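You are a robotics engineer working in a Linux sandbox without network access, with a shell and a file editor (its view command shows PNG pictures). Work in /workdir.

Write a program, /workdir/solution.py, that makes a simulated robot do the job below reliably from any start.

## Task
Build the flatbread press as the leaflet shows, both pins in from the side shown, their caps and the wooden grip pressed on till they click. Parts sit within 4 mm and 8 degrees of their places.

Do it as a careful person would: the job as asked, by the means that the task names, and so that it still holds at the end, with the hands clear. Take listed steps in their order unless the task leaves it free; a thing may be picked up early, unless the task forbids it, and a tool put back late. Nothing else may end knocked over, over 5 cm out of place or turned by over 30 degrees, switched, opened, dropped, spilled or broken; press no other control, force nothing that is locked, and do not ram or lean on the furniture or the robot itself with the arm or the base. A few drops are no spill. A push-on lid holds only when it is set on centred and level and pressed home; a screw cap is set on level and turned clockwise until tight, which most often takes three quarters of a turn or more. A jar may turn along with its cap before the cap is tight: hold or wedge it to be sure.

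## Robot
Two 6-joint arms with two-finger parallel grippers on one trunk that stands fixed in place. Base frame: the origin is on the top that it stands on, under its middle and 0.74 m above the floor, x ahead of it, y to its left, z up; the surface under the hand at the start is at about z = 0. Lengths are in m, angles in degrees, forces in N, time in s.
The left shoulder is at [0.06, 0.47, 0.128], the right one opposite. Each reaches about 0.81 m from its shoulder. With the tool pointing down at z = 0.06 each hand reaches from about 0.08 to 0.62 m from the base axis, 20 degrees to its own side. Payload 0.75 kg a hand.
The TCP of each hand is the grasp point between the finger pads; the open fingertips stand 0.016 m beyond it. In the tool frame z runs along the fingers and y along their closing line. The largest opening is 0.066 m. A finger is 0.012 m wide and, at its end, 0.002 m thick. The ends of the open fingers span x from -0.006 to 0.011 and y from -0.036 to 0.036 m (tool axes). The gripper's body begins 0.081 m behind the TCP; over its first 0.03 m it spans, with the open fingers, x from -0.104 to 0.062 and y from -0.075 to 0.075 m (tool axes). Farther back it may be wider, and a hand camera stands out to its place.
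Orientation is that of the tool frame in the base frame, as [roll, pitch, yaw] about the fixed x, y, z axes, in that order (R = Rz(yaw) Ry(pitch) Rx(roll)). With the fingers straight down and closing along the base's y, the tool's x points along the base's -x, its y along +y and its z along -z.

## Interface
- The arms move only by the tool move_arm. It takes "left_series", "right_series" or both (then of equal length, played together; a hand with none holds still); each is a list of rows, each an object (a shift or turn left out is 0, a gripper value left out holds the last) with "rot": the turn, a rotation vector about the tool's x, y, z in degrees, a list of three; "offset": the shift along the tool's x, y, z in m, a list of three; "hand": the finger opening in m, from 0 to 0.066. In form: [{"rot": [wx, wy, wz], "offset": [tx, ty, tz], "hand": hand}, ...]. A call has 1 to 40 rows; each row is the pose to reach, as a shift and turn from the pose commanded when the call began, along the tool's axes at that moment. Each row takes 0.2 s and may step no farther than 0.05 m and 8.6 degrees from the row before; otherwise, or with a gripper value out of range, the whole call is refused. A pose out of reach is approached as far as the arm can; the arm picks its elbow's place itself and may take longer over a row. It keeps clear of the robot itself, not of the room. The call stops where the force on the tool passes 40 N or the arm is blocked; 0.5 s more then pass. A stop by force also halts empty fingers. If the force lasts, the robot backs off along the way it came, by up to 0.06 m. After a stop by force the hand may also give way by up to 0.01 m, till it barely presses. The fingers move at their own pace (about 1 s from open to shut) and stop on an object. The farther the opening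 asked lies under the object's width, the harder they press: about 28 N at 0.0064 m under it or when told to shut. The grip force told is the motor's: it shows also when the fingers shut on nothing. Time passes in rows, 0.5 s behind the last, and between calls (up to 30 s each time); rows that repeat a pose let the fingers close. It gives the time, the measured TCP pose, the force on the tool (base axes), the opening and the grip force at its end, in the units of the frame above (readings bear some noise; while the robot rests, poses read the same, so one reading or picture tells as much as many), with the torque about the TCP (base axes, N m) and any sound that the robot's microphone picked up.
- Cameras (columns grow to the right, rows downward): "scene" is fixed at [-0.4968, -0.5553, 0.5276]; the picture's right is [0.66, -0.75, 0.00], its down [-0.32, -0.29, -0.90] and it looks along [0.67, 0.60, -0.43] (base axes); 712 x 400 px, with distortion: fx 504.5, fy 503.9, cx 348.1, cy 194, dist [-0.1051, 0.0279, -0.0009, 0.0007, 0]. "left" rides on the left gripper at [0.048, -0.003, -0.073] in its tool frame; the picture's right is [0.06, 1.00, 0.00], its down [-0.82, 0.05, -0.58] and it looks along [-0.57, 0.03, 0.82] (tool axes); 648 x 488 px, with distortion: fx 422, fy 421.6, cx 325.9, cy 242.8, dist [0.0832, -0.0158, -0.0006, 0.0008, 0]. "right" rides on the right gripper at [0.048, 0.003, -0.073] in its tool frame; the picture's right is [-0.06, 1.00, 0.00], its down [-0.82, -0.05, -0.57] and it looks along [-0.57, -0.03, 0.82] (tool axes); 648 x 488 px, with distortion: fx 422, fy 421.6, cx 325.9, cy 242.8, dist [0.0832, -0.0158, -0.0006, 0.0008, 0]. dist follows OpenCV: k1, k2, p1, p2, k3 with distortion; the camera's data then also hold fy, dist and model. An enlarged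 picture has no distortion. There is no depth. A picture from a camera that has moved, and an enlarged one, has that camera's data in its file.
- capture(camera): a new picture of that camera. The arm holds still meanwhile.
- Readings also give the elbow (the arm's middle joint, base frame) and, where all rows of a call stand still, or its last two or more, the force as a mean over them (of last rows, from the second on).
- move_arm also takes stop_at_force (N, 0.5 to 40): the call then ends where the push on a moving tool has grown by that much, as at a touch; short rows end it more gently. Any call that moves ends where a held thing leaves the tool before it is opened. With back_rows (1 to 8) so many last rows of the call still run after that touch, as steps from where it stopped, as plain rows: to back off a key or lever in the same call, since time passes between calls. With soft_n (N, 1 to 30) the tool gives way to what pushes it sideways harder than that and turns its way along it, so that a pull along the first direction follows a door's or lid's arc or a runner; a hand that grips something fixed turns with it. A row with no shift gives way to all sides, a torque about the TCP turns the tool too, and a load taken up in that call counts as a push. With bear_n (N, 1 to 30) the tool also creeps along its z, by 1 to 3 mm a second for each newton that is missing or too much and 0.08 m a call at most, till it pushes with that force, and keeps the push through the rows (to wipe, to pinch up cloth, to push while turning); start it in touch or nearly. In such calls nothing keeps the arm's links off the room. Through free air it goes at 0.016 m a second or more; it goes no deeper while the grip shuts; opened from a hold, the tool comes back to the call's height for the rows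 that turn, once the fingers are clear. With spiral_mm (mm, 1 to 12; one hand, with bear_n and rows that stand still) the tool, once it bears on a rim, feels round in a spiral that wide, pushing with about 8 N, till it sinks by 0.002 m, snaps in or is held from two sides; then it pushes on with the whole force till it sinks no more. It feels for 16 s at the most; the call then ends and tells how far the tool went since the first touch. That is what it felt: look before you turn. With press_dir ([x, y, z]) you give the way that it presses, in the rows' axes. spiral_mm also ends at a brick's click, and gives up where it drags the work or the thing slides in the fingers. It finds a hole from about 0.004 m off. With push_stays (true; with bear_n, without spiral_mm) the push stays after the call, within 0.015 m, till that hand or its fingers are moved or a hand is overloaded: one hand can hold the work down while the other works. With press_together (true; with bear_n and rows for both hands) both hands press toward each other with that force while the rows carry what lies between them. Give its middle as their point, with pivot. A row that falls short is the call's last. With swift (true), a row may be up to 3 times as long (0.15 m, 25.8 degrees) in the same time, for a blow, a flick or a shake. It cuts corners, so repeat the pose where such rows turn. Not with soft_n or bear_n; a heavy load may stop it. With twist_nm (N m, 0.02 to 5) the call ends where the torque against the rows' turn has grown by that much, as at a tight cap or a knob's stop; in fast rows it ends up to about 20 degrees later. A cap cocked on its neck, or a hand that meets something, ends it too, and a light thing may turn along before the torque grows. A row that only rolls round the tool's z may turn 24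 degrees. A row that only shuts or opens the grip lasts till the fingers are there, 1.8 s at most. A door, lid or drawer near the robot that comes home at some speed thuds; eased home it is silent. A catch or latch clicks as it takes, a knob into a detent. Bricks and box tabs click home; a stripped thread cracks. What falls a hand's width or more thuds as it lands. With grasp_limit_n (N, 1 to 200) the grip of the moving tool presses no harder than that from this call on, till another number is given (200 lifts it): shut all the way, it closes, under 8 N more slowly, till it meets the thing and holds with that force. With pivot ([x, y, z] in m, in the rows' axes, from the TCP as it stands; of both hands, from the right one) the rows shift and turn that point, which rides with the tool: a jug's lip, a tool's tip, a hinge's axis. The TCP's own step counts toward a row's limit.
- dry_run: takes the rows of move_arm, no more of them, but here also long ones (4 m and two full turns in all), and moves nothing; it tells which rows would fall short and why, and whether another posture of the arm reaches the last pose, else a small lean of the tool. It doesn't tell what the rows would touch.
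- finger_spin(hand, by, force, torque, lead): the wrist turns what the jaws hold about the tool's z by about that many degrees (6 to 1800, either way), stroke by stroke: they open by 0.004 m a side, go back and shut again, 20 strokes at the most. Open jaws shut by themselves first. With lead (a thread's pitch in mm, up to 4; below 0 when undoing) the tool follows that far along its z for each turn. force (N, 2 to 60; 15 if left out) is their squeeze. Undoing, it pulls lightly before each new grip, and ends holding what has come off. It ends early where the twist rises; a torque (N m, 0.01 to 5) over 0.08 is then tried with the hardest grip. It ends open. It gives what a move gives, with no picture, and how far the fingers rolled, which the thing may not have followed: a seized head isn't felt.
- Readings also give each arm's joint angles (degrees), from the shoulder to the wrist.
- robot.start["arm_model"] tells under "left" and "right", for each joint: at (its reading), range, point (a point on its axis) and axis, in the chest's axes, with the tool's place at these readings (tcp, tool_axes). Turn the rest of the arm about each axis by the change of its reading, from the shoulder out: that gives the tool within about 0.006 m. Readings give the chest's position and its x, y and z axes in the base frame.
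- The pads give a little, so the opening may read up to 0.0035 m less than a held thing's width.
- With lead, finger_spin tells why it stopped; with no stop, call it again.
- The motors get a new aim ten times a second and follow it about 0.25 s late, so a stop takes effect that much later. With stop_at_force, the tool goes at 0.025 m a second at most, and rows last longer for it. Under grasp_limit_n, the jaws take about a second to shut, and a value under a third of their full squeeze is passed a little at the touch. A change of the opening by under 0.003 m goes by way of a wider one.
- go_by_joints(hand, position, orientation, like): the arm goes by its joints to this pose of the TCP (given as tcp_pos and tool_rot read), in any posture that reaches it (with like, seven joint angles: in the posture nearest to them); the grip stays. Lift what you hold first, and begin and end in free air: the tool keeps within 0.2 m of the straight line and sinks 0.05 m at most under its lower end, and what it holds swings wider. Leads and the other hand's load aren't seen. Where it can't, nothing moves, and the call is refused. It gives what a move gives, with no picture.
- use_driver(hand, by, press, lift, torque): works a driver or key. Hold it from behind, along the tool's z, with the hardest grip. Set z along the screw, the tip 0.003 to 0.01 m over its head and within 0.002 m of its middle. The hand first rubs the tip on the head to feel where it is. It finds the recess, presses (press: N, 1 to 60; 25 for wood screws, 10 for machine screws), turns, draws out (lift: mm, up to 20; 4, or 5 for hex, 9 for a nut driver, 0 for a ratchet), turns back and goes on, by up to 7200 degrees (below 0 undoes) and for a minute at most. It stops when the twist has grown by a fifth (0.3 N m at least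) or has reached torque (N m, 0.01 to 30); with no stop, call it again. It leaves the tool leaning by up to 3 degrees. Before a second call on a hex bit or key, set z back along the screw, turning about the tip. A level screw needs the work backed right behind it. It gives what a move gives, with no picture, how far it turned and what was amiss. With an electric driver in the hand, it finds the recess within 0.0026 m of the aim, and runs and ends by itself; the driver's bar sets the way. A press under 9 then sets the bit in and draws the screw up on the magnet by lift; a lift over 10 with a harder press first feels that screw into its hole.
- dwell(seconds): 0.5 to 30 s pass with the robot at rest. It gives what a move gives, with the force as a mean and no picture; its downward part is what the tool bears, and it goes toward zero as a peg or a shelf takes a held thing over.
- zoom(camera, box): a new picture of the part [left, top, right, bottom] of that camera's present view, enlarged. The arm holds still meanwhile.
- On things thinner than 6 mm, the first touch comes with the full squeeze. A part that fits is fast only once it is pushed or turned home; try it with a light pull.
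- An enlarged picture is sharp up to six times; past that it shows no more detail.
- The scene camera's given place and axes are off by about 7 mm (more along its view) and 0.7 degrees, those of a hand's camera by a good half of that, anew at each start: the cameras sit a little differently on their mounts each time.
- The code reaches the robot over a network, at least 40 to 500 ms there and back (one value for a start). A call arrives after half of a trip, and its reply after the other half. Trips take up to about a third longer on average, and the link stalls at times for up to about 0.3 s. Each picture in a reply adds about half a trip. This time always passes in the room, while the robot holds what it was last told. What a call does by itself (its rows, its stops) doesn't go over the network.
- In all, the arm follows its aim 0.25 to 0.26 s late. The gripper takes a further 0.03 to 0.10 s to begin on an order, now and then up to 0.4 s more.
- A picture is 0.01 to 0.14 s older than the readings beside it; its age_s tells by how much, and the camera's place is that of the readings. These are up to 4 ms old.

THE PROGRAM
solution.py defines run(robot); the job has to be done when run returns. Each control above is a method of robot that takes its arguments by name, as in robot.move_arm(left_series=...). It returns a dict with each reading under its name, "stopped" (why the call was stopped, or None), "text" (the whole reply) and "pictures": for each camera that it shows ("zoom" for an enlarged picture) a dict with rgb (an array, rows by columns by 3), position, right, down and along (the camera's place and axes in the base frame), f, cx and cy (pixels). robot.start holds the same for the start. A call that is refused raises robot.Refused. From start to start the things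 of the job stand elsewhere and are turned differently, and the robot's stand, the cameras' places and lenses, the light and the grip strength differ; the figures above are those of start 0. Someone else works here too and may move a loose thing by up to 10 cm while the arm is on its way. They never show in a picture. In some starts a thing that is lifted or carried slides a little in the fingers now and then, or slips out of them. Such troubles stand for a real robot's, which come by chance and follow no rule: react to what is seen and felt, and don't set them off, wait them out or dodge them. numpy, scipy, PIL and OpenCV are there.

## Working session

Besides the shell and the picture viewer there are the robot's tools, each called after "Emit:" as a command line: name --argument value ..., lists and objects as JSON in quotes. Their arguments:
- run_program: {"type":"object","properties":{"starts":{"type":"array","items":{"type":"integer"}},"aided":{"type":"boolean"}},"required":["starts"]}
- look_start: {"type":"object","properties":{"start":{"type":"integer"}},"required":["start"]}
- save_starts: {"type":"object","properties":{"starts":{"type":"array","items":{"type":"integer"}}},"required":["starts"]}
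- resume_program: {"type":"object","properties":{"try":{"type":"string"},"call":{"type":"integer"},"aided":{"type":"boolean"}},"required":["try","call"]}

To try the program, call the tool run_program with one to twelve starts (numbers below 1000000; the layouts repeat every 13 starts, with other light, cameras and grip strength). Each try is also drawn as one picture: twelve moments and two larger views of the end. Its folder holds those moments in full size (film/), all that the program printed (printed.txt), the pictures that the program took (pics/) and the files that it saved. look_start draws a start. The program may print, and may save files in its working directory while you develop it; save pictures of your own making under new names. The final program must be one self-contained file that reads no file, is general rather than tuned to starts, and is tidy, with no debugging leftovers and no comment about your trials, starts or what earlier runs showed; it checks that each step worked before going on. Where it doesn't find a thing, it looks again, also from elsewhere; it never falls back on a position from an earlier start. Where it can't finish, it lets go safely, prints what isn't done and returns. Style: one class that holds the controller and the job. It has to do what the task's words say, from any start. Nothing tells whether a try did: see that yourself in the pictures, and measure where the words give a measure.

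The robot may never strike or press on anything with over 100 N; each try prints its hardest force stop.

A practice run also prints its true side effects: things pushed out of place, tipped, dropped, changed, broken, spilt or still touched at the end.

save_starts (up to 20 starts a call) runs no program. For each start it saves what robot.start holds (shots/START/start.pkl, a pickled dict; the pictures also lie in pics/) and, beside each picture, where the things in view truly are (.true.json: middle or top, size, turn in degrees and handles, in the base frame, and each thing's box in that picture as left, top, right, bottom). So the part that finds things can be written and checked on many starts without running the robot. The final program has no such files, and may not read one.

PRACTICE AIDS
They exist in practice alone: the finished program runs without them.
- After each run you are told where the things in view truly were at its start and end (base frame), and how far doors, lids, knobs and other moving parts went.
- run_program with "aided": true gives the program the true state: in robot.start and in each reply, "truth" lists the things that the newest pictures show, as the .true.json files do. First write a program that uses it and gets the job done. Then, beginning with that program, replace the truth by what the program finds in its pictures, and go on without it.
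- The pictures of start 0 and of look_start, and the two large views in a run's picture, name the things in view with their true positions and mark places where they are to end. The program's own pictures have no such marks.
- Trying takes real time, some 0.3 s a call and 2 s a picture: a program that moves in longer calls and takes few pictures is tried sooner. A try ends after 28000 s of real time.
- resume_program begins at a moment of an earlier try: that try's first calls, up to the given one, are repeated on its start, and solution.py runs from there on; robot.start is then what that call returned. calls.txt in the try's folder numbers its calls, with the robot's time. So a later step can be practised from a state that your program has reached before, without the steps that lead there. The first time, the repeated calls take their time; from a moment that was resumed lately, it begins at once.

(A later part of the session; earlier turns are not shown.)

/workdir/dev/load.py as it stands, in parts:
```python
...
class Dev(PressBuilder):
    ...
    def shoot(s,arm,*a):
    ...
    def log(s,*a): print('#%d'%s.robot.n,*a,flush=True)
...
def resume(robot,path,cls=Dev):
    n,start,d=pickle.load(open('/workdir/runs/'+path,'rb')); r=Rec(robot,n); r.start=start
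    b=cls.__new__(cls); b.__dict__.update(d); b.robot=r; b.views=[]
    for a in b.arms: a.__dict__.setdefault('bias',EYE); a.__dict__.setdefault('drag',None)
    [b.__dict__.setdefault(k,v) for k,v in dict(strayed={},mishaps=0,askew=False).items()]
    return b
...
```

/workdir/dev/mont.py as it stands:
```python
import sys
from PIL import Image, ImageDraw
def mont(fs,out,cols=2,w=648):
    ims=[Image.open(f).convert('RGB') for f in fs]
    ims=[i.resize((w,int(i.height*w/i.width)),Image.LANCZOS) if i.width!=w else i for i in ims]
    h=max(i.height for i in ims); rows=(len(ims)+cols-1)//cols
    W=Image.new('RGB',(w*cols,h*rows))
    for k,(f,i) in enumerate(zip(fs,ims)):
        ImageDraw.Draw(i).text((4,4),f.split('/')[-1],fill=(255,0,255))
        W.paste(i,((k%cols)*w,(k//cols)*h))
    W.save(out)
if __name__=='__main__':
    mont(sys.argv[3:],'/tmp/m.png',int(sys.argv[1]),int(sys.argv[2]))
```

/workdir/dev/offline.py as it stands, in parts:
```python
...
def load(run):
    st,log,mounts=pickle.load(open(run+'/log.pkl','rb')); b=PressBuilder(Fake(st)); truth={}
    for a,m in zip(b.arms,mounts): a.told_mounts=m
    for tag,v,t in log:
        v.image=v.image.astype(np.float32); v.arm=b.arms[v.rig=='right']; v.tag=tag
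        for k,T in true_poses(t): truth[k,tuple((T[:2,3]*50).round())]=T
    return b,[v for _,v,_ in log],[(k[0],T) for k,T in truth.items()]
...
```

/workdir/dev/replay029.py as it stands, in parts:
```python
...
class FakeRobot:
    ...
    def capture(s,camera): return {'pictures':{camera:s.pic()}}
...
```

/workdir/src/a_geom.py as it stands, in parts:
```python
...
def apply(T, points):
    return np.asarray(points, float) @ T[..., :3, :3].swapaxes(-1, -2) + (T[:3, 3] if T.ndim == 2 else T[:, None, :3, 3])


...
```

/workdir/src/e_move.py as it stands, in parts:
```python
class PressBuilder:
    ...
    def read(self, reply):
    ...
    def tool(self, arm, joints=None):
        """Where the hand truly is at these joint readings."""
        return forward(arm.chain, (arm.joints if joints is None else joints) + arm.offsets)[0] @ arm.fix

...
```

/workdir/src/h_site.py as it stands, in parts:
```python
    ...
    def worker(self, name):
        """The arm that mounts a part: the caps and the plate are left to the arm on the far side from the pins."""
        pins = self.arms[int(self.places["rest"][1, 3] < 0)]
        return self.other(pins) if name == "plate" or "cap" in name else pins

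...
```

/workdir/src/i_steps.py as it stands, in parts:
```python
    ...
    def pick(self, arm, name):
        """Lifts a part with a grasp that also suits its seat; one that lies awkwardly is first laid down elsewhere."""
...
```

```bash
cd /workdir; ls runs/041_start43/ov | awk -F_ '$1>540 && $1<570'; python3 dev/mont.py 3 520 $(ls runs/041_start43/ov/* | awk -F'[/_]' '$5>540 && $5<567' | head -6)
```

```text
0545_high_cap.jpg
0549_high_cap.jpg
0553_high_cap.jpg
0557_high_cap.jpg
0561_high_cap.jpg
0565_high_cap.jpg
```

View /tmp/m.png

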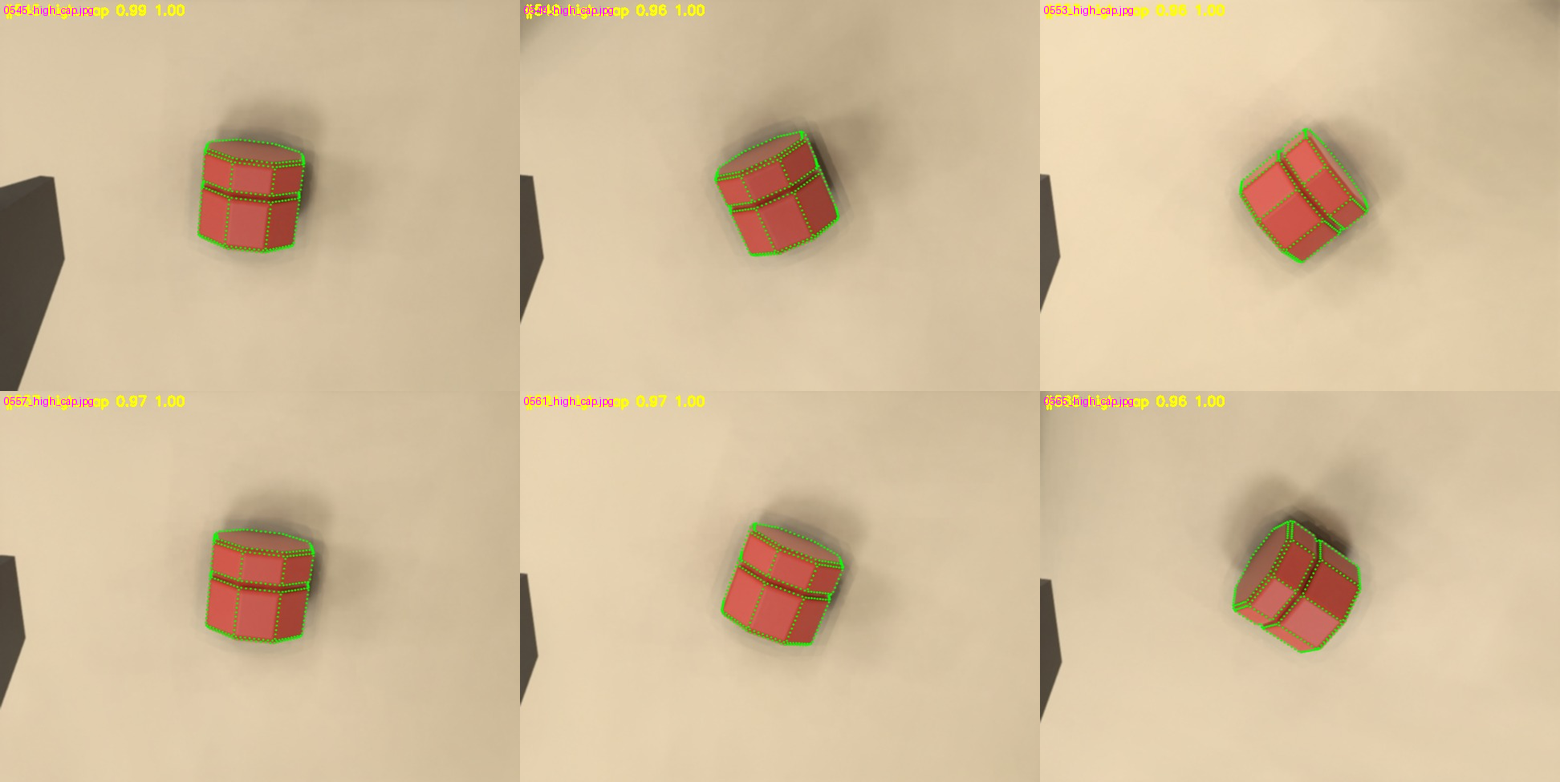

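```bash
cd /workdir; awk '/^#19[0-9]|^#2[0-9][0-9]|^#3[0-9][0-9]/' runs/041_start41/printed.txt | cut -c1-150 | head -110
```

```text
#192    look [-67.4   0.   -0.9] [-0.5  0.1 -2.4] 0.93(141) 0.95(172) | 0.93(279) 0.84(216)
#195    look [-67.6   1.3   0.6] [ 0.1 -0.2  0.2] 0.93(151) 0.97(171) | 0.93(280) 0.87(224)
#201    look [-58.3  -0.9  -0.8] [ 0.3 -0.6  0.8] 0.91(162) 1.00(100) | 0.89(269) 0.91(178)
#205    look [-57.4   0.1  -0.4] [ 0.7 -0.5  0.9] 0.89(160) 1.00(101) | 0.90(269) 0.93(181)
#208    look [-51.1  -0.4   0.4] [ 0.5 -1.   1. ] 0.91(154) 1.00(108) | 0.87(267) 0.92(183)
#212    look [-45.4   0.6   0.5] [ 0.7 -0.9  1. ] 0.91(154) 1.00(109) | 0.87(269) 0.95(175)
#216    look [-39.3   0.5   0.6] [ 0.6 -0.7  0.7] 0.93(141) 1.00(99) | 0.85(264) 0.91(165)
#219    look [-38.5   0.5   0.4] [ 0.7 -0.5  0.8] 0.94(151) 1.00(97) | 0.88(262) 0.93(162)
#222    look [-38.5   0.5   0.5] [ 0.9 -0.6  0.8] 0.94(147) 1.00(97) | 0.89(262) 0.93(163)
#225    look [-38.4   0.5   0.3] [ 1.  -0.4  0.9] 0.95(150) 1.00(97) | 0.89(262) 0.94(161)
#225 BACK OUT low pin
#234    look [-68.4   0.5   1.2] [-0.3  0.9  0.2] 0.87(150) 0.96(169) | 0.92(278) 0.84(228)
#240    look [-58.4   0.3  -0.5] [-0.5  0.8  0.5] 0.90(152) 1.00(101) | 0.90(262) 0.94(182)
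#243    look [-51.5  -1.3   0.7] [-1.3  0.2  0.7] 0.91(152) 1.00(104) | 0.91(263) 0.96(184)
#247    look [-44.2   0.6  -0.3] [-0.6  0.1  0.7] 0.90(155) 1.00(107) | 0.87(262) 0.94(174)
#251    look [-38.4   0.6  -0.4] [-0.7  0.1  0.8] 0.95(147) 1.00(97) | 0.85(263) 0.93(160)
#254    look [-38.3   0.5  -0.3] [-0.8  0.3  0.9] 0.93(146) 1.00(96) | 0.85(263) 0.93(160)
#257    look [-38.3   0.6  -0.3] [-0.7  0.2  0.8] 0.93(145) 1.00(96) | 0.84(261) 0.89(160)
#260    look [-38.2   0.6  -0.4] [-0.7  0.2  0.8] 0.94(148) 1.00(95) | 0.87(263) 0.95(160)
#260 BACK OUT low pin
#265 LET GO ['low pin', None]
#266 PUT DOWN low pin
#277  at [247.6 350.9 18.2 | 0.7 0.2 -90.5]
#280 review
#284 judge plate 0.90(201) [-0.  -0.3  0.2] 
#285 == mount plate t=414 cpu=85
#288 grasp plate [256.6 -17.6 18.7 | 0.3 -0.3 120.6] [12.5 0.0 29.0 | 180.0 0.0 180.0] margin 22
#300 take right plate True 15.7 m=0.95 [12.2 -0.3 28.7 | 179.1 0.2 179.9]
#309    look [ 1.3  1.2 34.3] [-0.7  0.3 -0.5] 1.00(21) 0.93(203) | 0.89(104) 0.97(192)
#315    look [ 1.  -0.1 27.6] [-1.8 -0.3 -0.7] 1.00(32) 0.96(201) | 0.82(97) 0.91(210)
#318    look [ 0.   0.1 22.7] [-1.7 -0.3 -0.3] 1.00(37) 0.96(205) | 0.84(96) 0.95(213)
#322    look [-0.9  0.6 14. ] [-1.3 -0.7 -0.2] 0.99(42) 0.91(207) | 0.85(101) 0.97(195)
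#325    look [-0.4  0.1 12.1] [-1.2 -0.8 -0.2] 0.98(47) 0.93(206) | 0.85(106) 0.97(195)
#329    look [-0.6  0.5  3.6] [-1.2 -0.7 -0.2] 0.96(56) 0.99(207) | 0.84(115) 0.96(190)
#332    look [-0.8  0.5  2.5] [-0.9 -0.6 -0.3] 0.99(58) 1.00(207) | 0.84(116) 0.96(192)
#334    look [-0.7  0.5  2.4] [-1.  -0.5 -0.3] 1.00(58) 1.00(207) | 0.84(116) 0.97(193)
#337    look [ 0.  -0.3  0.5] [-0.2 -0.2 -0.7] 0.96(66) 0.97(207) | 0.79(119) 0.98(192)
#341 judge plate 0.97(396) [ 0.1 -0.5  0.6] 
#343 state base [254.5 -18.8 -2.2 | 0.0 -0.5 119.1] plate [0.1 -0.5 0.6 | -0.4 -0.3 -0.6]
#343 == mount low pin t=482 cpu=91
#359 take left low pin True 18.5 m=0.88 [-0.0 0.0 9.7 | -178.5 -9.9 179.7]
#369    look [-69.5   1.8   1. ] [ 0.  -0.1 -0.1] 0.94(137) 0.95(164) | 0.94(277) 0.83(225)
#375    look [-59.1   0.1  -0.2] [-0.  -0.5 -0.2] 0.90(146) 1.00(102) | 0.89(263) 0.91(172)
#378    look [-52.   -0.2  -0.5] [ 0.2 -1.   0.1] 0.93(142) 1.00(108) | 0.88(265) 0.94(170)
#382    look [-43.3  -0.6   0.2] [ 0.1 -1.1  0.1] 0.93(135) 1.00(102) | 0.88(264) 0.92(161)
#386    look [-36.4   0.3   0.2] [ 0.4 -0.5 -0.5] 0.98(133) 1.00(88) | 0.89(264) 0.93(154)
#390    look [-29.5  -0.5   1.4] [ 0.3 -1.4 -0.1] 0.99(124) 0.99(83) | 0.85(261) 0.85(140)
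#394    look [-21.7  -0.5   0.4] [ 0.3 -0.8 -0.1] 0.99(116) 0.95(82) | 0.86(262) 0.94(105)
#398    look [-14.8   0.7   2.1] [ 0.8 -1.9  0. ] 1.00(107) 0.93(69) | 0.90(260) 0.88(68)
```

```bash
cd /workdir; awk '/#4[4-9][0-9]|#5[0-5][0-9]/' runs/041_start41/printed.txt | cut -c1-170; sed -n '495,520p' runs/041_start41/calls.txt | cut -c1-250
```

```text
#443    look [-22.8  -0.   -0.7] [-0.3  0.1 -0.2] 0.93(181) 0.80(50) 0.97(130) | 0.88(375) 0.94(152) 0.91(113)
#449    look [-12.7  -1.2  -0.7] [ 0.3 -0.1  0.9] 1.00(146) 1.00(24) 0.99(131) | 0.88(343) 0.94(87) 0.93(91)
#458    look [-12.3  -0.1  -0.8] [-0.4  0.2  0.7] 1.00(144) 1.00(24) 0.98(133) | 0.89(339) 0.96(85) 0.93(91)
#461    look [-12.1   0.3   1. ] [-0.2  0.2  0.9] 0.99(142) 1.00(25) 0.99(131) | 0.89(339) 0.94(85) 0.92(96)
#467    look [-12.5  -0.   -0.3] [-0.2  0.4  1. ] 1.00(149) 1.00(25) 0.98(132) | 0.90(336) 0.94(85) 0.91(94)
#470    look [-7.8 -0.1 -0.4] [0.4 0.  0.7] 0.99(146) 1.00(25) 0.98(131) | 0.90(339) 0.95(86) 0.95(79)
#473    look [-7.3 -1.3 -2.3] [ 0.4 -0.1  1.3] 1.00(121) 1.00(27) 0.99(131) | 0.90(335) 0.95(82) 0.96(68)
#481    look [-10.5  -0.8  -2.6] [-0.  -0.8  0.2] 0.98(141) 0.96(27) 0.97(128) | 0.93(122) 1.00(28) 0.00(0)
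#487 press [-10.5  -0.6  -3. ]
   #491 move_arm heard: snap
#496 TRUTH pin off 13 {'centre': [0.201, 0.071, 0.033], 'size': [0.02, 0.02, 0.07], 'yaw': 119.0, 'tilt': 90, 'foot_top_z': [0.022, 0.045]}
#497 judge low pin 1.00(61) [-3.  -0.  -0.8] low cap 0.96(187) [-0.1  0.2 -0.1] 
#499 state base [254.3 -17.9 -1.5 | 0.6 -0.4 119.2] low pin [-3.0 -0.0 -0.8 | -0.0 0.0 -0.4] low cap [2.9 0.2 -1.0 | 1.3 -0.4 -0.4]
#499 == mount lever t=673 cpu=108
#503 grasp lever [246.4 155.4 7.7 | -0.2 0.2 -173.2] [100.5 0.0 12.0 | 180.0 0.0 -0.0] margin 22
   #515 stopped: stopped in row 1 (left hand): the force on the tool passed its limit at 40 N (the readings are from after the stop); the commanded pose is now the measur
#517 take left lever False 29.1 m=1.00 
#520 TRUTH lever off 15 {'centre': [0.126, 0.146, 0.008], 'size': [0.016, 0.016, 0.246], 'yaw': 97.0, 'tilt': 90, 'foot_top_z': [0.0, 0.016]}
#521 grasp lever [248.2 151.1 6.8 | -0.1 0.5 -173.0] [100.5 0.0 12.0 | 180.0 0.0 -0.0] margin 22
#532 take left lever True 15.5 m=1.00 [-101.2 0.6 13.9 | 179.8 0.1 -0.3]
#536 TRUTH lever off 16 {'centre': [0.128, 0.147, 0.053], 'size': [0.016, 0.016, 0.246], 'yaw': 97.0, 'tilt': 90, 'foot_top_z': [0.045, 0.061]}
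#540 TRUTH lever off 16 {'centre': [0.238, 0.006, 0.095], 'size': [0.016, 0.016, 0.246], 'yaw': 30.0, 'tilt': 90, 'foot_top_z': [0.087, 0.104]}
#541    look [ 6.3 -1.  41.6] [ 1.4 -0.1  0.1] 1.00(65) 1.00(90) | 0.92(199) 0.68(126)
#547 TRUTH base off 13 {'centre': [0.247, -0.014, 0.033], 'size': [0.16, 0.217, 0.066], 'yaw': 30.0, 'tilt': 0, 'foot_top_z': [0.0, 0.066]}
#547 TRUTH plate off 14 {'centre': [0.239, 0.0, 0.033], 'size': [0.152, 0.182, 0.026], 'yaw': 30.0, 'tilt': 0, 'foot_top_z': [0.02, 0.046]}
#547 TRUTH lever off 12 {'centre': [0.241, 0.001, 0.088], 'size': [0.016, 0.016, 0.246], 'yaw': 29.0, 'tilt': 89, 'foot_top_z': [0.078, 0.099]}
#548    look [ 0.2 -0.6 32.8] [-0.  -1.2 -0.4] 0.97(67) 0.99(89) | 0.95(182) 0.75(117)
#554    look [ 0.3  0.1 22.6] [-0.  -1.5 -0.1] 1.00(60) 1.00(90) | 0.96(241) 0.68(138)
#557    look [ 1.  -0.1 15.5] [-0.5 -1.  -0.2] 0.93(68) 1.00(90) | 0.95(243) 0.81(112)
495 664.0 s move_arm
496 664.2 s zoom
497 664.4 s zoom
498 668.6 s move_arm
499 673.0 s move_arm
500 676.0 s move_arm
501 677.7 s move_arm
502 677.9 s zoom
503 680.0 s move_arm
504 684.9 s move_arm
505 686.2 s move_arm
506 686.3 s capture
507 688.0 s move_arm
508 689.3 s move_arm
509 690.6 s move_arm
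510 692.6 s move_arm
511 693.9 s move_arm
512 695.2 s move_arm
513 696.5 s move_arm
514 697.7 s move_arm
515 698.6 s move_arm
516 699.7 s move_arm
517 701.2 s move_arm
518 704.0 s move_arm
519 705.2 s move_arm
520 705.4 s zoom
```

```bash
cd /workdir; awk '/#3[2-9][0-9]/' runs/041_start50/printed.txt | cut -c1-170; sed -n '368,386p' runs/041_start50/calls.txt | cut -c1-250
```

```text
#324    look [-25.5   1.8   0.5] [14.3 -1.7  0.8] 0.95(181) 0.88(65) 0.97(134) | 0.86(376) 0.90(156) 0.93(121)
#328    look [-24.4   0.1  -0.1] [15.1  0.3  0. ] 0.94(181) 0.88(65) 0.98(134) | 0.84(382) 0.91(156) 0.93(116)
#334    look [-14.  -1.  -0.] [16.3  0.5  0.8] 0.97(147) 0.90(31) 0.98(133) | 0.91(360) 0.91(110) 0.97(90)
#338    look [-12.4  -0.1   0.6] [15.3  0.5  1. ] 0.98(148) 0.96(28) 0.99(133) | 0.89(352) 0.88(104) 0.97(89)
#341    look [-7.  -0.6 -0.4] [16.   0.2  1.4] 1.00(147) 1.00(28) 0.98(133) | 0.89(344) 0.91(97) 0.96(78)
#347    look [-7.6  0.8 -0.2] [15.2 -0.3  0.4] 0.96(109) 0.96(28) 0.98(133) | 0.94(88) 0.99(29) 0.00(0)
#352 press [-7.9  1.1  0.6]
   #354 move_arm heard: snap
#360 judge low pin 1.00(67) [-1.   0.7 -0.6] low cap 0.98(186) [ 0.7 -0.2 -0.1] 
#362 state base [197.6 54.2 -2.5 | 0.0 -0.4 109.9] low pin [-1.0 0.7 -0.6 | -0.0 -0.0 0.5] low cap [1.7 -0.8 -0.7 | 17.7 -0.2 0.9]
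#362 == mount lever t=571 cpu=107
 lw 24#369 grasp lever [163.1 225.9 7.0 | 0.5 0.4 -171.9] [100.5 0.0 12.0 | 180.0 0.0 -0.0] margin 22
   #381 stopped: stopped in row 1 (left hand): the force on the tool passed its limit at 40 N (the readings are from after the stop); the commanded pose is now the measur
#383 take left lever False 29.2 m=1.00 
#388 inspect lever moved 6 mm 1 deg
 lw 24#390 grasp lever [163.3 224.9 5.0 | 0.6 -0.2 -171.9] [100.5 0.0 12.0 | 180.0 0.0 -0.0] margin 22
368 578.2 s move_arm
369 578.4 s dry_run
370 578.6 s dry_run
371 583.3 s move_arm
372 584.8 s move_arm
373 585.0 s capture
374 586.7 s move_arm
375 588.1 s move_arm
376 590.5 s move_arm
377 591.7 s move_arm
378 593.0 s move_arm
379 594.3 s move_arm
380 595.6 s move_arm
381 596.7 s move_arm
382 597.8 s move_arm
383 599.3 s move_arm
384 599.5 s dry_run
385 599.8 s dry_run
386 604.7 s move_arm
```

```bash
cd /workdir; ls runs/041_start50/*.pkl; cat > solution.py <<'EOF'
exec(open('/workdir/dev/load.py').read())
class D(Dev):
    def inch(s,arm,point,goal):
        r=super().inch(arm,point,goal)
        s.log('  inch err',((apply(s.tool(arm),point)-goal)/MM).round(1),'lead',((arm.aim-arm.joints)/PLAY).round(1),'F',arm.force,'tip z %.1f'%(apply(s.tool(arm),(0.004,0,0.016))[2]/MM),(arm.joints/DEG).round(0))
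        return r
    def glide(s,arm,goal,*a,**k):
        r=super().glide(arm,goal,*a,**k)
        s.log('  glide err',((s.tool(arm)-goal)[:3,3]/MM).round(1),'lead',((arm.aim-arm.joints)/PLAY).round(1),'F',arm.force,'tip z %.1f'%(apply(s.tool(arm),(0.004,0,0.016))[2]/MM))
        return r
    def set_fingers(s,arm,opening,rest=0):
        if opening==0: s.shoot(arm); s.robot.capture(camera='scene')
        super().set_fingers(arm,opening,rest)
def run(robot):
    b=resume(robot,'041_start50/ck_lever_362.pkl',D)
    b.pick(b.worker('lever'),'lever')
EOF
```

```text
runs/041_start50/ck_grip_592.pkl
runs/041_start50/ck_high_cap_529.pkl
runs/041_start50/ck_high_pin_446.pkl
runs/041_start50/ck_lever_362.pkl
runs/041_start50/ck_low_cap_296.pkl
runs/041_start50/ck_low_pin_220.pkl
runs/041_start50/ck_plate_143.pkl
runs/041_start50/ck_site.pkl
runs/041_start50/ck_survey.pkl
```

Emit:
resume_program --try "041_start50" --call 362 --aided true

```text
start 50: the program ran to its end; ended at 599 s after 22 calls; force stops 0; side effects: pr lever is still touched; picture: runs/042_start50/film.png
truly, at the start (base frame, m): press base middle [0.191, 0.037, 0.033], turned 0.0 degrees; press plate middle [0.04, -0.286, 0.013], turned -41.0 degrees; press lever middle [0.051, 0.212, 0.008], turned 97.0 degrees; hinge pin middle [0.192, 0.326, 0.016], turned 180.0 degrees; hinge pin middle [0.128, 0.326, 0.016], turned 180.0 degrees; wooden grip middle [-0.039, 0.307, 0.012], turned 110.0 degrees; pin cap middle [0.195, -0.11, 0.01], turned 148.0 degrees; pin cap middle [0.254, -0.201, 0.01], turned -164.0 degrees
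truly, at the end (base frame, m): press base middle [0.194, 0.054, 0.033], turned 20.0 degrees; press plate middle [0.189, 0.069, 0.033], turned 20.0 degrees; press lever middle [0.05, 0.211, 0.052], turned 97.0 degrees; hinge pin middle [0.163, 0.145, 0.033], turned 110.0 degrees; hinge pin middle [0.128, 0.326, 0.016], turned 180.0 degrees; wooden grip middle [-0.039, 0.307, 0.012], turned 110.0 degrees; pin cap middle [0.132, 0.134, 0.033], turned 110.0 degrees; leaflet middle [-0.222, 0.138, 0.133], turned 91.0 degrees
 lw 24#369 grasp lever [162.8 226.0 7.0 | 0.5 0.4 -171.9] [100.5 0.0 12.0 | 180.0 0.0 -0.0] margin 22
#374   glide err [-0.5  0.8 -3.8] lead [-1.  -0.1  0.7  1.   1.  -1. ] F [-1.5 -0.7  4. ] tip z 21.1
#375   inch err [ 0.2  0.  -0.4] lead [-1.1 -0.1 -0.9  1.4  0.3 -1.2] F [-1.8  5.7 -0.7] tip z 24.5 [ 91.  -5. 135.  -5.  51.  97.]
#376   glide err [ 1.4  1.5 -1.9] lead [ 0.1  0.5  0.8  1.  -1.   1. ] F [-0.5 -2.2  8.2] tip z -0.0
#377   inch err [1.4 1.3 1.1] lead [ 2.   1.3  0.8  1.  -3.8  1.5] F [ 1.9  5.3 15.7] tip z -0.0 [ 90.  -2. 138.  -5.  44.  98.]
#378   inch err [1.3 1.1 1.1] lead [ 2.9  1.8  0.5  1.8 -4.8  1.5] F [ 2.5  7.  19.4] tip z -0.0 [ 90.  -2. 138.  -5.  44.  99.]
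#379   inch err [1.4 0.9 1. ] lead [ 3.3  2.3 -0.2  3.  -4.8  0.6] F [ 4.4 16.7 24.7] tip z -0.2 [ 90.  -2. 138.  -5.  44.  99.]
#380   inch err [1.4 0.8 1.1] lead [ 3.7  2.6 -0.6  3.3 -5.5  0.9] F [ 4.6 18.  26.9] tip z -0.1 [ 90.  -2. 138.  -5.  44.  99.]
#383 take left lever True 15.2 m=1.00 [-98.9 -2.1 13.7 | -179.6 0.4 1.1]
#384   glide err [-1.3  1.9 -1.3] lead [ 0.9 -0.9 -1.  -1.   1.   1. ] F [-0.7  0.2 -7.2] tip z 43.6
```

```bash
cd /workdir; awk '/#4[2-9][0-9]|#5[0-7][0-9]/' runs/041_start42/printed.txt | cut -c1-170
```

```text
#423 judge lever 0.94(106) [-0.4  0.7 -0.3] high pin 0.92(282) [-2.6 -0.4 -0. ] swing -0.1
#427 state base [191.6 -25.1 -0.4 | -0.1 -0.0 -6.2] lever [-0.4 0.7 -0.3 | -0.0 0.1 -0.2] high pin [-2.6 -0.4 -0.0 | -0.0 -0.6 -0.1]
#427 == mount high cap t=610 cpu=94
 lw 24#431 grasp high cap [30.4 126.3 8.4 | 0.1 0.2 -132.7] [-2.1 0.0 11.5 | 180.0 25.0 180.0] margin 22
#443 take left high cap True 18.8 m=0.97 [2.0 0.0 11.3 | -179.9 -25.1 179.5]
#452    look [-23.6   0.7   1.9] [0.5 0.1 0.5] 0.94(159) 0.89(40) 0.95(120) | 0.91(380) 0.86(148) 0.88(125)
#458    look [-13.5   0.4  -0.3] [ 1.1 -0.5 -0.4] 1.00(150) 1.00(24) 0.98(120) | 0.98(266) 0.93(67) 0.96(104)
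#461    look [-6.9 -1.1 -0.8] [ 0.9 -1.3  0.4] 1.00(152) 1.00(24) 0.99(120) | 0.97(241) 0.90(46) 0.94(82)
#471    look [-5.9 -1.2 -0.5] [ 0.1 -1.   1.1] 0.98(146) 0.92(24) 0.96(120) | 0.98(67) 0.98(23) 0.00(0)
#476 press [-5.9 -1.1 -0.4]
   #478 move_arm heard: snap
   #479 move_arm heard: pop
#480 LET GO ['high cap', None]
#483 BACK OUT high cap
#487 PUT DOWN high cap
#496  at [29.8 126.3 9.7 | 0.2 0.0 -132.9]
#499 review
#504 judge lever 0.98(74) [-0.3  1.  -0. ] high pin 0.89(152) [-0.8  0.7 -1. ] swing -0.6
#508 == mount high cap t=735 cpu=102
 lw 24#512 grasp high cap [29.0 125.9 8.3 | 0.1 0.2 -133.4] [-2.1 0.0 11.5 | 180.0 25.0 180.0] margin 22
#521 take left high cap True 18.8 m=0.98 [3.3 0.0 11.2 | -178.8 -24.0 179.8]
#531    look [-26.4  -0.2  -1.3] [-0.3  1.5 -0.8] 0.93(194) 0.88(71) 0.94(134) | 0.91(383) 0.87(151) 0.85(90)
#534    look [-22.8   0.3   0.6] [-0.6 -1.4  1.9] 0.95(166) 0.91(49) 0.97(133) | 0.93(381) 0.92(151) 0.83(96)
#537    look [-23.5  -0.3  -1.7] [-0.   0.2 -0.4] 0.95(190) 0.90(65) 0.97(134) | 0.94(384) 0.92(153) 0.84(86)
#543    look [-13.1   0.6   0.4] [ 0.3  0.4 -1.8] 0.97(145) 0.90(29) 0.98(134) | 0.98(256) 0.93(58) 0.95(78)
#546    look [-12.6  -0.2  -0.2] [ 0.1  0.6 -1.8] 0.98(147) 0.90(29) 0.98(134) | 0.99(253) 0.96(53) 0.90(76)
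#549    look [-7.3  0.  -0.6] [ 0.2 -0.3 -1.6] 0.99(148) 1.00(23) 0.99(134) | 0.99(231) 1.00(32) 0.96(67)
#552    look [-6.3 -0.6  0.6] [ 0.2 -0.  -0.9] 0.99(149) 1.00(24) 0.97(134) | 1.00(229) 1.00(28) 0.97(66)
#564    look [-5.8 -0.6  0.6] [0.1 0.  0.4] 0.99(139) 1.00(23) 0.97(132) | 0.92(68) 0.98(24) 0.80(15)
#568 press [-5.8 -0.7  0.5]
   #571 move_arm heard: snap
#577 judge high pin 1.00(58) [ 0.5 -0.1 -0.5] high cap 0.96(180) [ 3.2 -0.2 -0.4] swing 1.0
```

```bash
cd /workdir; awk '/#5[3-9][0-9]|#[678][0-9][0-9]/' runs/041_start47/printed.txt | cut -c1-250 | grep -v "   look"; echo ======; awk '/#3[6-9][0-9]|#4[0-2][0-9]|#5[3-9][0-9]|#6[0-9][0-9]/' runs/041_start45/printed.txt | cut -c1-220
```

```text
#531 judge high pin 1.00(70) [ 1.1 -0.2 -0.7] high cap 0.96(187) [ 4.6 -0.4 -0.6] swing 0.6
#535 state base [245.3 46.8 0.1 | -0.8 0.0 -129.3] high pin [1.1 -0.2 -0.7 | -0.0 0.0 -0.2] high cap [3.6 -0.2 -1.3 | -31.9 0.6 -0.8]
#535 == mount grip t=678 cpu=137
 lw -2#542 grasp grip [36.9 319.0 13.1 | 0.4 0.2 26.9] 0 margin 0
 lw 6 lw 10 lw 24#545 grasp grip [36.9 319.0 13.1 | 0.4 0.2 26.9] [-4.6 0.0 9.5 | 180.0 45.0 180.0] margin 20
#557 take left grip True 23.2 m=0.91 [3.0 0.0 10.7 | 179.7 -45.7 -179.4]
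#558 PUT DOWN grip
#569  at [59.8 299.9 12.9 | 0.3 -0.9 30.0]
 lw 18#577 grasp grip [61.1 300.5 13.3 | 0.4 0.1 30.0] [-4.5 0.0 10.0 | 180.0 0.0 180.0] margin 8
 lw 18#578 grasp grip [61.1 300.5 13.3 | 0.4 0.1 30.0] [-3.5 0.0 10.0 | 180.0 0.0 -0.0] margin 22
#586 take left grip True 22.7 m=0.99 [3.8 0.0 10.2 | 179.5 -0.6 -0.1]
#587 PUT DOWN grip
#599  at [60.0 300.1 12.6 | 0.1 -0.0 29.9]
 lw 20#606 grasp grip [60.1 300.5 13.2 | 0.4 0.1 30.0] [-4.5 0.0 10.0 | 180.0 0.0 180.0] margin 8
 lw 20#607 grasp grip [60.1 300.5 13.2 | 0.4 0.1 30.0] [-3.5 0.0 10.0 | 180.0 0.0 -0.0] margin 22
#616 take left grip True 22.9 m=0.93 [3.4 0.0 9.7 | 179.0 -0.4 0.2]
#617 PUT DOWN grip
#625  at [60.1 300.1 13.0 | 0.2 -0.1 29.9]
 lw 18#632 grasp grip [60.7 301.0 13.3 | 0.4 0.1 30.5] [-4.5 0.0 10.0 | 180.0 0.0 180.0] margin 8
 lw 18#633 grasp grip [60.7 301.0 13.3 | 0.4 0.1 30.5] [-3.5 0.0 10.0 | 180.0 0.0 -0.0] margin 22
#643 take left grip True 23.0 m=0.96 [3.3 0.0 9.3 | 179.2 -0.4 -0.4]
#644 PUT DOWN grip
#652  at [60.4 299.9 13.4 | 0.1 -0.1 30.0]
 lw 20#659 grasp grip [60.2 300.4 13.1 | 0.4 0.1 29.8] [-4.5 0.0 10.0 | 180.0 0.0 180.0] margin 8
 lw 18#660 grasp grip [60.2 300.4 13.1 | 0.4 0.1 29.8] [-3.5 0.0 10.0 | 180.0 0.0 -0.0] margin 22
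#670 take left grip True 22.8 m=0.95 [3.6 0.0 10.0 | 179.0 -0.6 0.2]
#671 PUT DOWN grip
#683  at [60.1 300.1 13.1 | -0.5 0.2 30.3]
 lw 20#690 grasp grip [60.1 300.5 13.1 | 0.5 0.2 30.4] [-4.5 0.0 10.0 | 180.0 0.0 180.0] margin 8
 lw 18#691 grasp grip [60.1 300.5 13.1 | 0.5 0.2 30.4] [-3.5 0.0 10.0 | 180.0 0.0 -0.0] margin 22
#701 take left grip True 23.2 m=0.94 [3.7 0.0 9.7 | 178.8 -0.6 0.4]
#702 PUT DOWN grip
#712  at [60.0 299.0 13.4 | -0.5 0.5 29.8]
#712 LET GO [None, None]
#716 review
#721 judge high pin 0.82(107) [-0.7 -0.4 -1. ] high cap 0.92(180) [ 1.3 -0.1 -0.2] swing 0.6
#725 == mount grip t=894 cpu=149
 lw 20#732 grasp grip [60.6 299.2 13.0 | 0.4 0.1 30.0] [-4.5 0.0 10.0 | 180.0 0.0 180.0] margin 13
#742 take left grip True 22.6 m=0.95 [-4.9 0.0 9.6 | 178.9 -0.3 179.7]
#782 press [-4.   1.2 -0.1]
   #784 move_arm heard: snap
#792 judge high cap 0.00(0) [-0.  0.  0.] grip 0.90(421) [-0.8  0.3 -0.1] swing 0.4
#796 state base [245.2 48.5 0.3 | -0.1 -0.2 -130.2] high cap [-0.0 -0.0 0.0 | -0.0 0.0 -0.0] grip [0.3 -0.1 0.5 | 2.1 -0.0 0.1]
#796 review
#802 judge high cap 0.00(0) [-0.  0.  0.] grip 0.86(232) [0.2 0.2 0.2] swing 0.1
#804 end t=1019 cpu=180 rss=201
======
 lw -4 lw -4 lw -2 lw -2 lw -2 lw -4 lw -2 lw -4 lw -2 lw -2 lw -2#373 grasp high pin [174.8 403.2 15.0 | -0.0 0.0 -89.7] 0 margin 0
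 lw -2 lw 6 lw -4 lw -4 lw -2 lw -4 lw 0 lw -2 lw -2#382 grasp high pin [174.8 403.2 15.0 | -0.0 0.0 -89.7] [0.0 8.3 18.9 | -180.0 -14.0 -90.0] margin 8
#392 take left high pin True 15.0 m=0.87 [3.8 0.0 22.3 | -166.2 -0.1 -90.5]
#393 PUT DOWN high pin
#406  at [119.6 329.9 11.3 | 0.1 6.4 -90.1]
 lw 16#413 grasp high pin [119.8 330.3 11.2 | -0.1 7.4 -91.3] [-0.4 0.0 9.6 | 180.0 5.0 180.0] margin 21
#421 take left high pin True 18.5 m=0.88 [-0.3 -0.0 9.8 | -179.7 -4.2 -179.8]
#535 judge high pin 1.00(71) [-1.2  0.1 -0.4] high cap 0.97(178) [ 1.4 -0.5 -0.2] swing -0.1
#539 state base [240.0 66.5 -0.0 | -0.0 0.1 -139.7] high pin [-1.2 0.1 -0.4 | 0.0 -0.2 0.3] high cap [2.6 -0.6 -0.6 | -30.8 -0.4 0.6]
#539 == mount grip t=739 cpu=125
 lw -2 lw -4#547 grasp grip [8.1 333.6 12.3 | 0.1 0.1 18.6] 0 margin 0
 lw -2 lw -4 lw -4 lw -2 lw 12#552 grasp grip [8.1 333.6 12.3 | 0.1 0.1 18.6] [-4.6 0.0 9.5 | 180.0 45.0 180.0] margin 11
#566 take left grip True 23.2 m=0.89 [3.3 0.0 11.1 | 179.3 -45.2 -179.1]
#567 PUT DOWN grip
#577  at [59.7 300.1 12.0 | -0.0 -0.3 29.7]
 lw 24#585 grasp grip [60.1 300.1 12.2 | 0.3 0.1 30.2] [-7.2 0.0 10.6 | 180.0 15.0 180.0] margin 13
#598 take left grip True 22.8 m=0.86 [-3.8 -0.0 11.8 | 179.8 -15.3 -179.7]
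#610    look [-40.2   1.2   0.1] [ 0.6 -0.7 -0.8] 0.85(623) 0.78(164) 0.88(177) | 0.85(534) 0.87(176) 0.80(156)
#613    look [-40.3   0.4  -0.3] [-0.6  0.4 -0.3] 0.86(522) 0.81(150) 0.91(176) | 0.89(498) 0.88(175) 0.87(160)
#619    look [-28.    1.3  -2.6] [0.2 0.5 0.3] 0.92(289) 0.89(158) 0.94(172) | 0.93(386) 0.90(172) 0.81(178)
#623    look [-28.9   0.1  -0.5] [-0.2  0.8  0.1] 0.92(281) 0.91(152) 0.93(172) | 0.95(417) 0.96(170) 0.83(176)
#626    look [-26.3   1.3  -3.1] [-0.2  0.8 -0.2] 0.87(278) 0.89(159) 0.93(173) | 0.93(402) 0.89(153) 0.84(167)
#629    look [-26.2   1.4  -2.9] [-0.2 -0.  -0.4] 0.92(245) 0.92(152) 0.91(171) | 0.96(416) 0.98(156) 0.81(171)
#632    look [-26.1   1.3  -2.6] [-0.1 -0.5 -0.1] 0.93(261) 0.92(151) 0.92(172) | 0.94(394) 0.99(157) 0.86(171)
#632 BACK OUT grip
#638    look [-40.6  -1.6   6.5] [-0.5  2.1 -0.3] 0.81(540) 0.83(125) 0.91(176) | 0.90(506) 0.94(175) 0.83(158)
#641    look [-40.1  -0.5   0.7] [ 0.4 -0.2  0. ] 0.85(524) 0.78(143) 0.90(177) | 0.89(508) 0.94(174) 0.85(158)
#647    look [-29.8   0.2   0.8] [ 1.9 -0.4  0.7] 0.89(261) 0.86(143) 0.97(172) | 0.90(413) 0.90(172) 0.79(177)
#650    look [-29.1   0.8  -0.5] [ 2.  -0.5  0.2] 0.87(293) 0.90(148) 0.95(172) | 0.95(413) 0.96(172) 0.82(178)
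#653    look [-28.5  -0.3   0.3] [ 2.2 -0.4  0.4] 0.90(276) 0.89(143) 0.94(173) | 0.94(396) 0.94(171) 0.83(178)
#656    look [-23.   -0.1   0.4] [ 1.5 -0.6 -0. ] 0.89(248) 0.92(125) 0.95(175) | 0.92(379) 0.95(132) 0.84(166)
#660    look [-15.3  -0.3   0.2] [ 0.7 -0.3  0.7] 0.82(170) 0.79(96) 0.91(179) | 0.86(337) 0.97(98) 0.76(162)
#664    look [-8.7 -0.  -0.1] [ 0.9 -1.4  0.3] 0.86(146) 0.86(75) 0.88(181) | 0.96(336) 0.92(103) 0.81(163)
#668    look [-3.1  0.4  0.3] [ 1.7 -1.5  0.6] 0.84(121) 0.85(59) 0.86(184) | 0.87(309) 0.74(92) 0.86(166)
#668 press [-3.1  0.4  0.3]
   #671 move_arm heard: snap
#674    look [ 0.7 -0.1  0.4] [ 1.4 -0.5  0.5] 0.94(117) 0.98(50) 0.85(191) | 0.94(264) 0.88(50) 0.80(178)
#677    look [-0.  -0.3  0.1] [2.7 0.5 1.1] 0.91(60) 0.88(47) 0.86(190) | 0.96(271) 1.00(50) 0.80(182)
#682 judge high cap 0.00(0) [-0.  0. -0.] grip 0.86(471) [0.3 0.5 0. ] swing 0.0
#686 state base [241.3 67.1 0.1 | 0.0 0.8 -139.9] high cap [-0.0 -0.0 -0.0 | 0.0 0.0 0.0] grip [0.4 0.6 0.4 | 2.3 0.3 -0.1]
#686 review
#693 judge high cap 0.00(0) [-0. -0.  0.] grip 0.83(238) [-0.9  0.1  0.3] swing -0.3
#695 end t=972 cpu=172 rss=198
```

```bash
cd /workdir; grep -H "heard" runs/0[2-4]*/printed.txt | grep -v "heard: snap$" | cut -c1-140 | head -40; echo; grep -c "heard: snap" runs/04*/printed.txt; grep -l "heard: snap" runs/*/printed.txt | wc -l
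```

```text
runs/028_start3/printed.txt:   #443 heard: pop
runs/028_start3/printed.txt:heard: pop
runs/032_start26/printed.txt:   #744 heard: thud
runs/041_start42/printed.txt:   #479 move_arm heard: pop

runs/040_start38/printed.txt:1
runs/041_start40/printed.txt:3
runs/041_start41/printed.txt:3
runs/041_start42/printed.txt:4
runs/041_start43/printed.txt:1
runs/041_start44/printed.txt:3
runs/041_start45/printed.txt:3
runs/041_start46/printed.txt:3
runs/041_start47/printed.txt:3
runs/041_start48/printed.txt:3
runs/041_start49/printed.txt:3
runs/041_start50/printed.txt:3
runs/041_start51/printed.txt:3
runs/042_start50/printed.txt:0
28
```

```bash
cd /workdir; awk '/#1[89][0-9]|#2[0-9][0-9]|#3[0-1][0-9]/' runs/041_start46/printed.txt | cut -c1-200 | head -60; echo =====;  awk '/#4[0-9][0-9]|#5[0-9][0-9]|#6[0-9][0-9]/' runs/041_start51/printed.txt | cut -c1-200
```

```text
#182    look [ 1.5 -0.   1.7] [-2.3 -1.  -0.8] 0.90(57) 0.80(164) | 0.80(120) 0.83(153)
#185    look [-0.9 -0.   1.8] [-2.2 -1.4 -0.8] 0.95(60) 0.80(157) | 0.76(127) 0.82(151)
#190    look [0.5 0.  1.9] [-2.3 -1.3 -0.7] 0.93(58) 0.79(163) | 0.76(127) 0.86(149)
#194 judge plate 0.95(396) [-0.4  0.5  0.4] 
#196 state base [209.9 74.7 -0.8 | -0.1 -0.4 -70.4] plate [-0.4 0.5 0.4 | -0.1 -0.2 -0.6]
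#196 == mount low pin t=319 cpu=69
 lw 24#202 grasp low pin [116.5 -305.9 16.2 | -0.0 0.0 91.1] [-1.3 0.0 9.8 | 180.0 10.0 180.0] margin 21
#212 take right low pin True 18.5 m=0.85 [0.2 -0.0 9.8 | 179.5 -10.2 -179.3]
#213 LET GO [None, None]
   #214 stopped: stopped in row 2 (right hand): the held thing left the tool; the commanded pose is now the measured one
#219 SEARCH low pin [ 0.119 -0.308  0.   ]
#222 TRUTH pin off 70 {'centre': [0.122, -0.284, 0.018], 'size': [0.02, 0.02, 0.07], 'yaw': -23.0, 'tilt': 75, 'foot_top_z': [-0.004, 0.041]}
#222  found low pin [116.0 -313.2 10.7 | 0.5 -10.6 87.7]
#222 review
#227 judge plate 0.99(216) [ 0.4  0.5 -0. ] 
#229 == mount low pin t=378 cpu=88
 lw 6 lw -2 lw 24#237 grasp low pin [116.5 -312.3 9.9 | -0.1 -14.8 88.1] [0.5 0.0 8.8 | 180.0 -15.0 180.0] margin 17
#250 take right low pin True 18.5 m=0.90 [-2.0 0.1 8.7 | 179.6 15.9 179.3]
#259    look [-65.8   1.8   0.4] [-0.5  2.6  0.7] 0.91(52) 0.93(208) | 0.92(298) 0.59(218)
#263    look [-69.    1.   -0.4] [ 0.  -0.1  0. ] 0.91(46) 0.94(208) | 0.95(296) 0.60(220)
#269    look [-59.    1.2   3.1] [ 0.4 -2.3  0.6] 0.96(61) 0.88(181) | 0.75(288) 0.65(104)
#273    look [-57.5   0.2   9.3] [ 0.7 -9.6  0.1] 1.00(50) 0.85(177) | 0.87(287) 0.72(136)
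#278    look [-56.8  -0.6   2.5] [  0.5 -10.8   1.2] 1.00(51) 0.69(183) | 0.93(276) 0.68(130)
#283    look [-55.6  -0.6 -11.3] [ 1.1 -3.1  0.3] 1.00(49) 0.95(209) | 0.90(283) 0.86(113)
#287    look [-56.8   0.9  -1.4] [ 0.5 -1.3 -0.3] 1.00(60) 0.88(209) | 0.89(289) 0.90(102)
#289 BACK OUT low pin
#294    look [-68.1  -0.4  -0.8] [ 0.2  1.3 -0.3] 0.99(44) 0.94(207) | 0.95(296) 0.56(218)
#297    look [-68.1  -0.   -1.5] [0.4 0.3 0.2] 0.96(46) 0.93(207) | 0.95(299) 0.60(219)
#303    look [-58.1  -1.1   1.7] [ 0.7 -2.7  0.9] 0.99(54) 0.91(184) | 0.87(265) 0.70(108)
#306    look [-56.6   0.2   0.4] [ 1.  -2.7  0.2] 1.00(60) 0.88(193) | 0.85(289) 0.69(112)
#309    look [-52.1   0.2  -0.5] [ 0.8 -2.4  0.4] 0.98(55) 0.92(190) | 0.88(289) 0.86(133)
#312    look [-50.6   0.1   0.9] [ 0.7 -2.5  0.4] 1.00(53) 0.93(187) | 0.92(276) 0.74(137)
#316    look [-43.6  -0.5   0.9] [ 0.7 -1.9 -0.1] 0.99(61) 0.93(171) | 0.90(286) 0.81(142)
#319    look [-41.9  -0.3   0.8] [ 0.7 -0.7 -0.3] 0.99(62) 0.91(166) | 0.91(286) 0.79(142)
=====
#401 take left high pin True 18.6 m=0.89 [-2.8 -0.0 6.7 | -179.5 25.7 -179.8]
#402 PUT DOWN high pin
#411  at [60.4 300.4 11.1 | 0.1 6.5 -89.8]
 lw 24#418 grasp high pin [61.0 298.7 7.7 | 0.1 7.2 -88.6] [-0.4 0.0 9.6 | 180.0 5.0 180.0] margin 21
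#427 take left high pin True 18.5 m=0.89 [0.2 -0.0 9.0 | -179.9 -4.5 -179.7]
#445    look [-73.5  -1.4  -5.3] [30.   3.   1.7] 0.97(120) 0.92(187) | 0.88(587) 0.90(100)
#450    look [-67.4  -0.5  -0.7] [30.  -0.2  0.3] 0.95(112) 0.93(175) | 0.89(570) 0.89(112)
#456    look [-57.3  -0.3  -0.5] [29.5 -0.7  0.8] 0.94(110) 0.98(124) | 0.90(541) 0.85(106)
#459    look [-50.8  -0.   -0.5] [29.5 -0.2  0.9] 0.97(102) 0.99(114) | 0.89(543) 0.87(78)
#462    look [-51.   -0.1   0.1] [29.6  0.1  1.3] 0.96(103) 0.99(114) | 0.89(547) 0.95(77)
#465    look [-51.   -0.1   0.2] [29.6  0.2  1.4] 0.96(105) 0.99(114) | 0.90(545) 0.92(79)
#468    look [-51.1  -0.1   0.1] [29.6  0.6  1.7] 0.97(105) 0.99(115) | 0.89(551) 0.96(77)
#468 BACK OUT high pin
#474    look [-68.8   0.3  -1.4] [30.2  1.4  0.9] 0.96(112) 0.94(177) | 0.87(577) 0.92(108)
#479    look [-68.3  -0.2  -0.4] [30.2 -0.2  0.2] 0.88(111) 0.94(172) | 0.86(579) 0.91(110)
#485    look [-57.6   0.2  -0.3] [29.3 -0.7  0.3] 0.95(104) 0.99(116) | 0.87(534) 0.87(104)
#488    look [-50.9   0.6  -0.7] [29.2 -0.4  0.6] 0.97(102) 1.00(110) | 0.87(532) 0.94(77)
#492    look [-44.4   0.5  -0.3] [29.2 -0.3  0.7] 0.95(102) 0.99(105) | 0.87(535) 0.88(77)
#496    look [-37.4   0.1   0.2] [29.1 -0.7  0.5] 0.91(99) 1.00(91) | 0.85(555) 0.92(119)
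#500    look [-33.1   0.6   0.6] [28.7 -0.8  0.2] 0.95(94) 1.00(88) | 0.85(543) 0.95(130)
#504    look [-24.2   1.2   0.4] [29.3 -0.5  1. ] 0.95(89) 0.94(84) | 0.84(531) 0.91(110)
#508    look [-16.2   1.4   0.4] [29.4 -0.5  1.3] 0.97(90) 0.93(71) | 0.84(518) 0.94(93)
#512    look [-8.3  0.8  0.7] [29.6 -0.7  0.6] 0.96(97) 0.95(83) | 0.83(499) 0.75(113)
#516    look [-2.2  1.1  1.1] [29.2 -0.8  1.4] 0.98(95) 0.92(82) | 0.83(480) 0.92(61)
#520 judge lever 0.86(181) [-0.2  0.2 -0.1] high pin 0.94(295) [-2.1  0.5 -0.4] swing -0.0
#524 state base [162.4 -7.1 1.6 | -0.0 0.1 66.4] lever [-0.2 0.2 -0.1 | 0.0 -0.1 -0.1] high pin [-2.1 0.5 -0.4 | 0.0 0.0 0.1]
#524 == mount high cap t=613 cpu=105
 lw 24#528 grasp high cap [246.5 -184.5 8.8 | -0.1 -0.1 61.3] [-0.2 0.0 11.6 | 180.0 15.0 180.0] margin 21
#535 take right high cap True 18.6 m=0.98 [2.7 -0.0 10.7 | 179.8 -14.9 179.9]
#536 NO HELPER
#542    look [-26.2  -1.6   2.9] [27.9 -0.5  0.2] 0.89(220) 0.93(72) 0.99(113)
#544    look [-23.8  -0.2  -0. ] [30.5  0.1  0.1] 0.86(231) 0.94(78) 0.99(113)
#549    look [-13.9  -0.9   0.6] [31.2  0.2 -0.2] 0.92(182) 0.98(47) 0.98(113)
#551    look [-12.2   0.1  -0.2] [31.6  0.4  0. ] 0.93(179) 1.00(47) 0.99(113)
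#553    look [-7.8 -0.7 -0. ] [31.4 -0.  -0.1] 0.97(186) 1.00(42) 0.99(113)
#555    look [-5.8 -0.4 -0.2] [31.  -0.5  0.1] 0.98(178) 1.00(43) 0.99(113)
#562    look [-4.8  0.8  0.1] [30.8 -0.9 -0.3] 0.89(171) 0.98(42) 0.97(114) | 0.87(323) 0.96(149) 0.00(0)
#566 press [-4.9  1.1  0.3]
   #568 move_arm heard: snap
#573 judge high pin 1.00(55) [-1.5  0.2 -0.9] high cap 0.98(186) [ 0.9  0.1 -0.1] swing -0.2
#577 state base [166.9 -7.7 0.3 | -0.1 -0.5 66.0] high pin [-1.5 0.2 -0.9 | -0.0 -0.3 0.2] high cap [2.4 -0.1 -1.1 | 29.0 0.8 0.3]
#577 == mount grip t=686 cpu=112
 lw 24#582 grasp grip [58.2 183.5 11.0 | -0.1 0.3 -14.2] [-7.2 0.0 10.6 | 180.0 15.0 180.0] margin 22
#596 take left grip True 23.5 m=0.91 [-4.5 -0.1 12.1 | 178.9 -15.1 -179.5]
#604 TRUTH cap off 12 {'centre': [0.101, -0.084, 0.053], 'size': [0.021, 0.021, 0.018], 'yaw': -114.0, 'tilt': 90, 'foot_top_z': [0.042, 0.065]}
#605    look [-42.8  -2.2 -11.2] [-0.1 10.1 -0.5] 0.74(554) 0.81(179) 0.94(171) | 0.88(364) 0.88(177) 0.89(170)
#608    look [-38.8   1.6  -0.2] [0.3 0.2 0. ] 0.71(580) 0.93(143) 0.92(173) | 0.88(366) 0.83(178) 0.90(172)
#614    look [-28.7  -0.9  -0.6] [ 0.3 -0.2  0.3] 0.74(368) 0.91(105) 0.94(166) | 0.94(264) 0.92(164) 0.94(165)
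#619    look [-28.9   0.1   0.1] [ 0.1 -0.1  0.4] 0.74(348) 0.95(101) 0.92(167) | 0.95(264) 0.92(164) 0.93(164)
#622    look [-23.8   0.5   0.2] [0.2 0.  0.2] 0.76(307) 0.99(90) 0.92(170) | 0.95(227) 0.91(128) 0.93(163)
#626    look [-16.4  -0.4   0.4] [0.8 0.  0.1] 0.79(254) 0.99(76) 0.92(169) | 0.98(212) 0.97(112) 0.94(162)
#630    look [-9.6  0.1 -0.4] [0.  0.3 0.2] 0.83(229) 0.99(77) 0.91(178) | 0.98(203) 1.00(98) 0.94(162)
#634    look [-3.4  0.2 -0.3] [ 0.5 -0.4  0.3] 0.83(210) 1.00(66) 0.92(183) | 0.99(170) 0.99(90) 0.94(152)
#634 press [-3.4  0.2 -0.3]
   #639 move_arm heard: snap
#642    look [ 0.3 -0.1 -0.1] [-0.3 -0.1 -0.1] 0.86(176) 1.00(57) 0.91(185) | 0.99(131) 1.00(54) 0.95(144)
#645    look [ 0.3 -0.   0.1] [0.2 0.1 0. ] 0.89(154) 1.00(58) 0.91(186) | 0.99(157) 1.00(54) 0.95(144)
#650 judge high cap 0.00(0) [-0.  0.  0.] grip 0.91(419) [ 0.3  0.1 -0.2] swing -0.6
#652 state base [163.2 -9.8 -0.5 | -0.6 0.2 66.3] high cap [0.0 -0.0 0.0 | -0.0 -0.0 -0.0] grip [0.3 0.7 0.6 | 0.3 0.2 -0.3]
#652 review
#658 judge high cap 0.00(0) [-0.  0. -0.] grip 0.82(234) [-0.9 -0.1 -0. ] swing -0.1
#660 end t=809 cpu=146 rss=201
```

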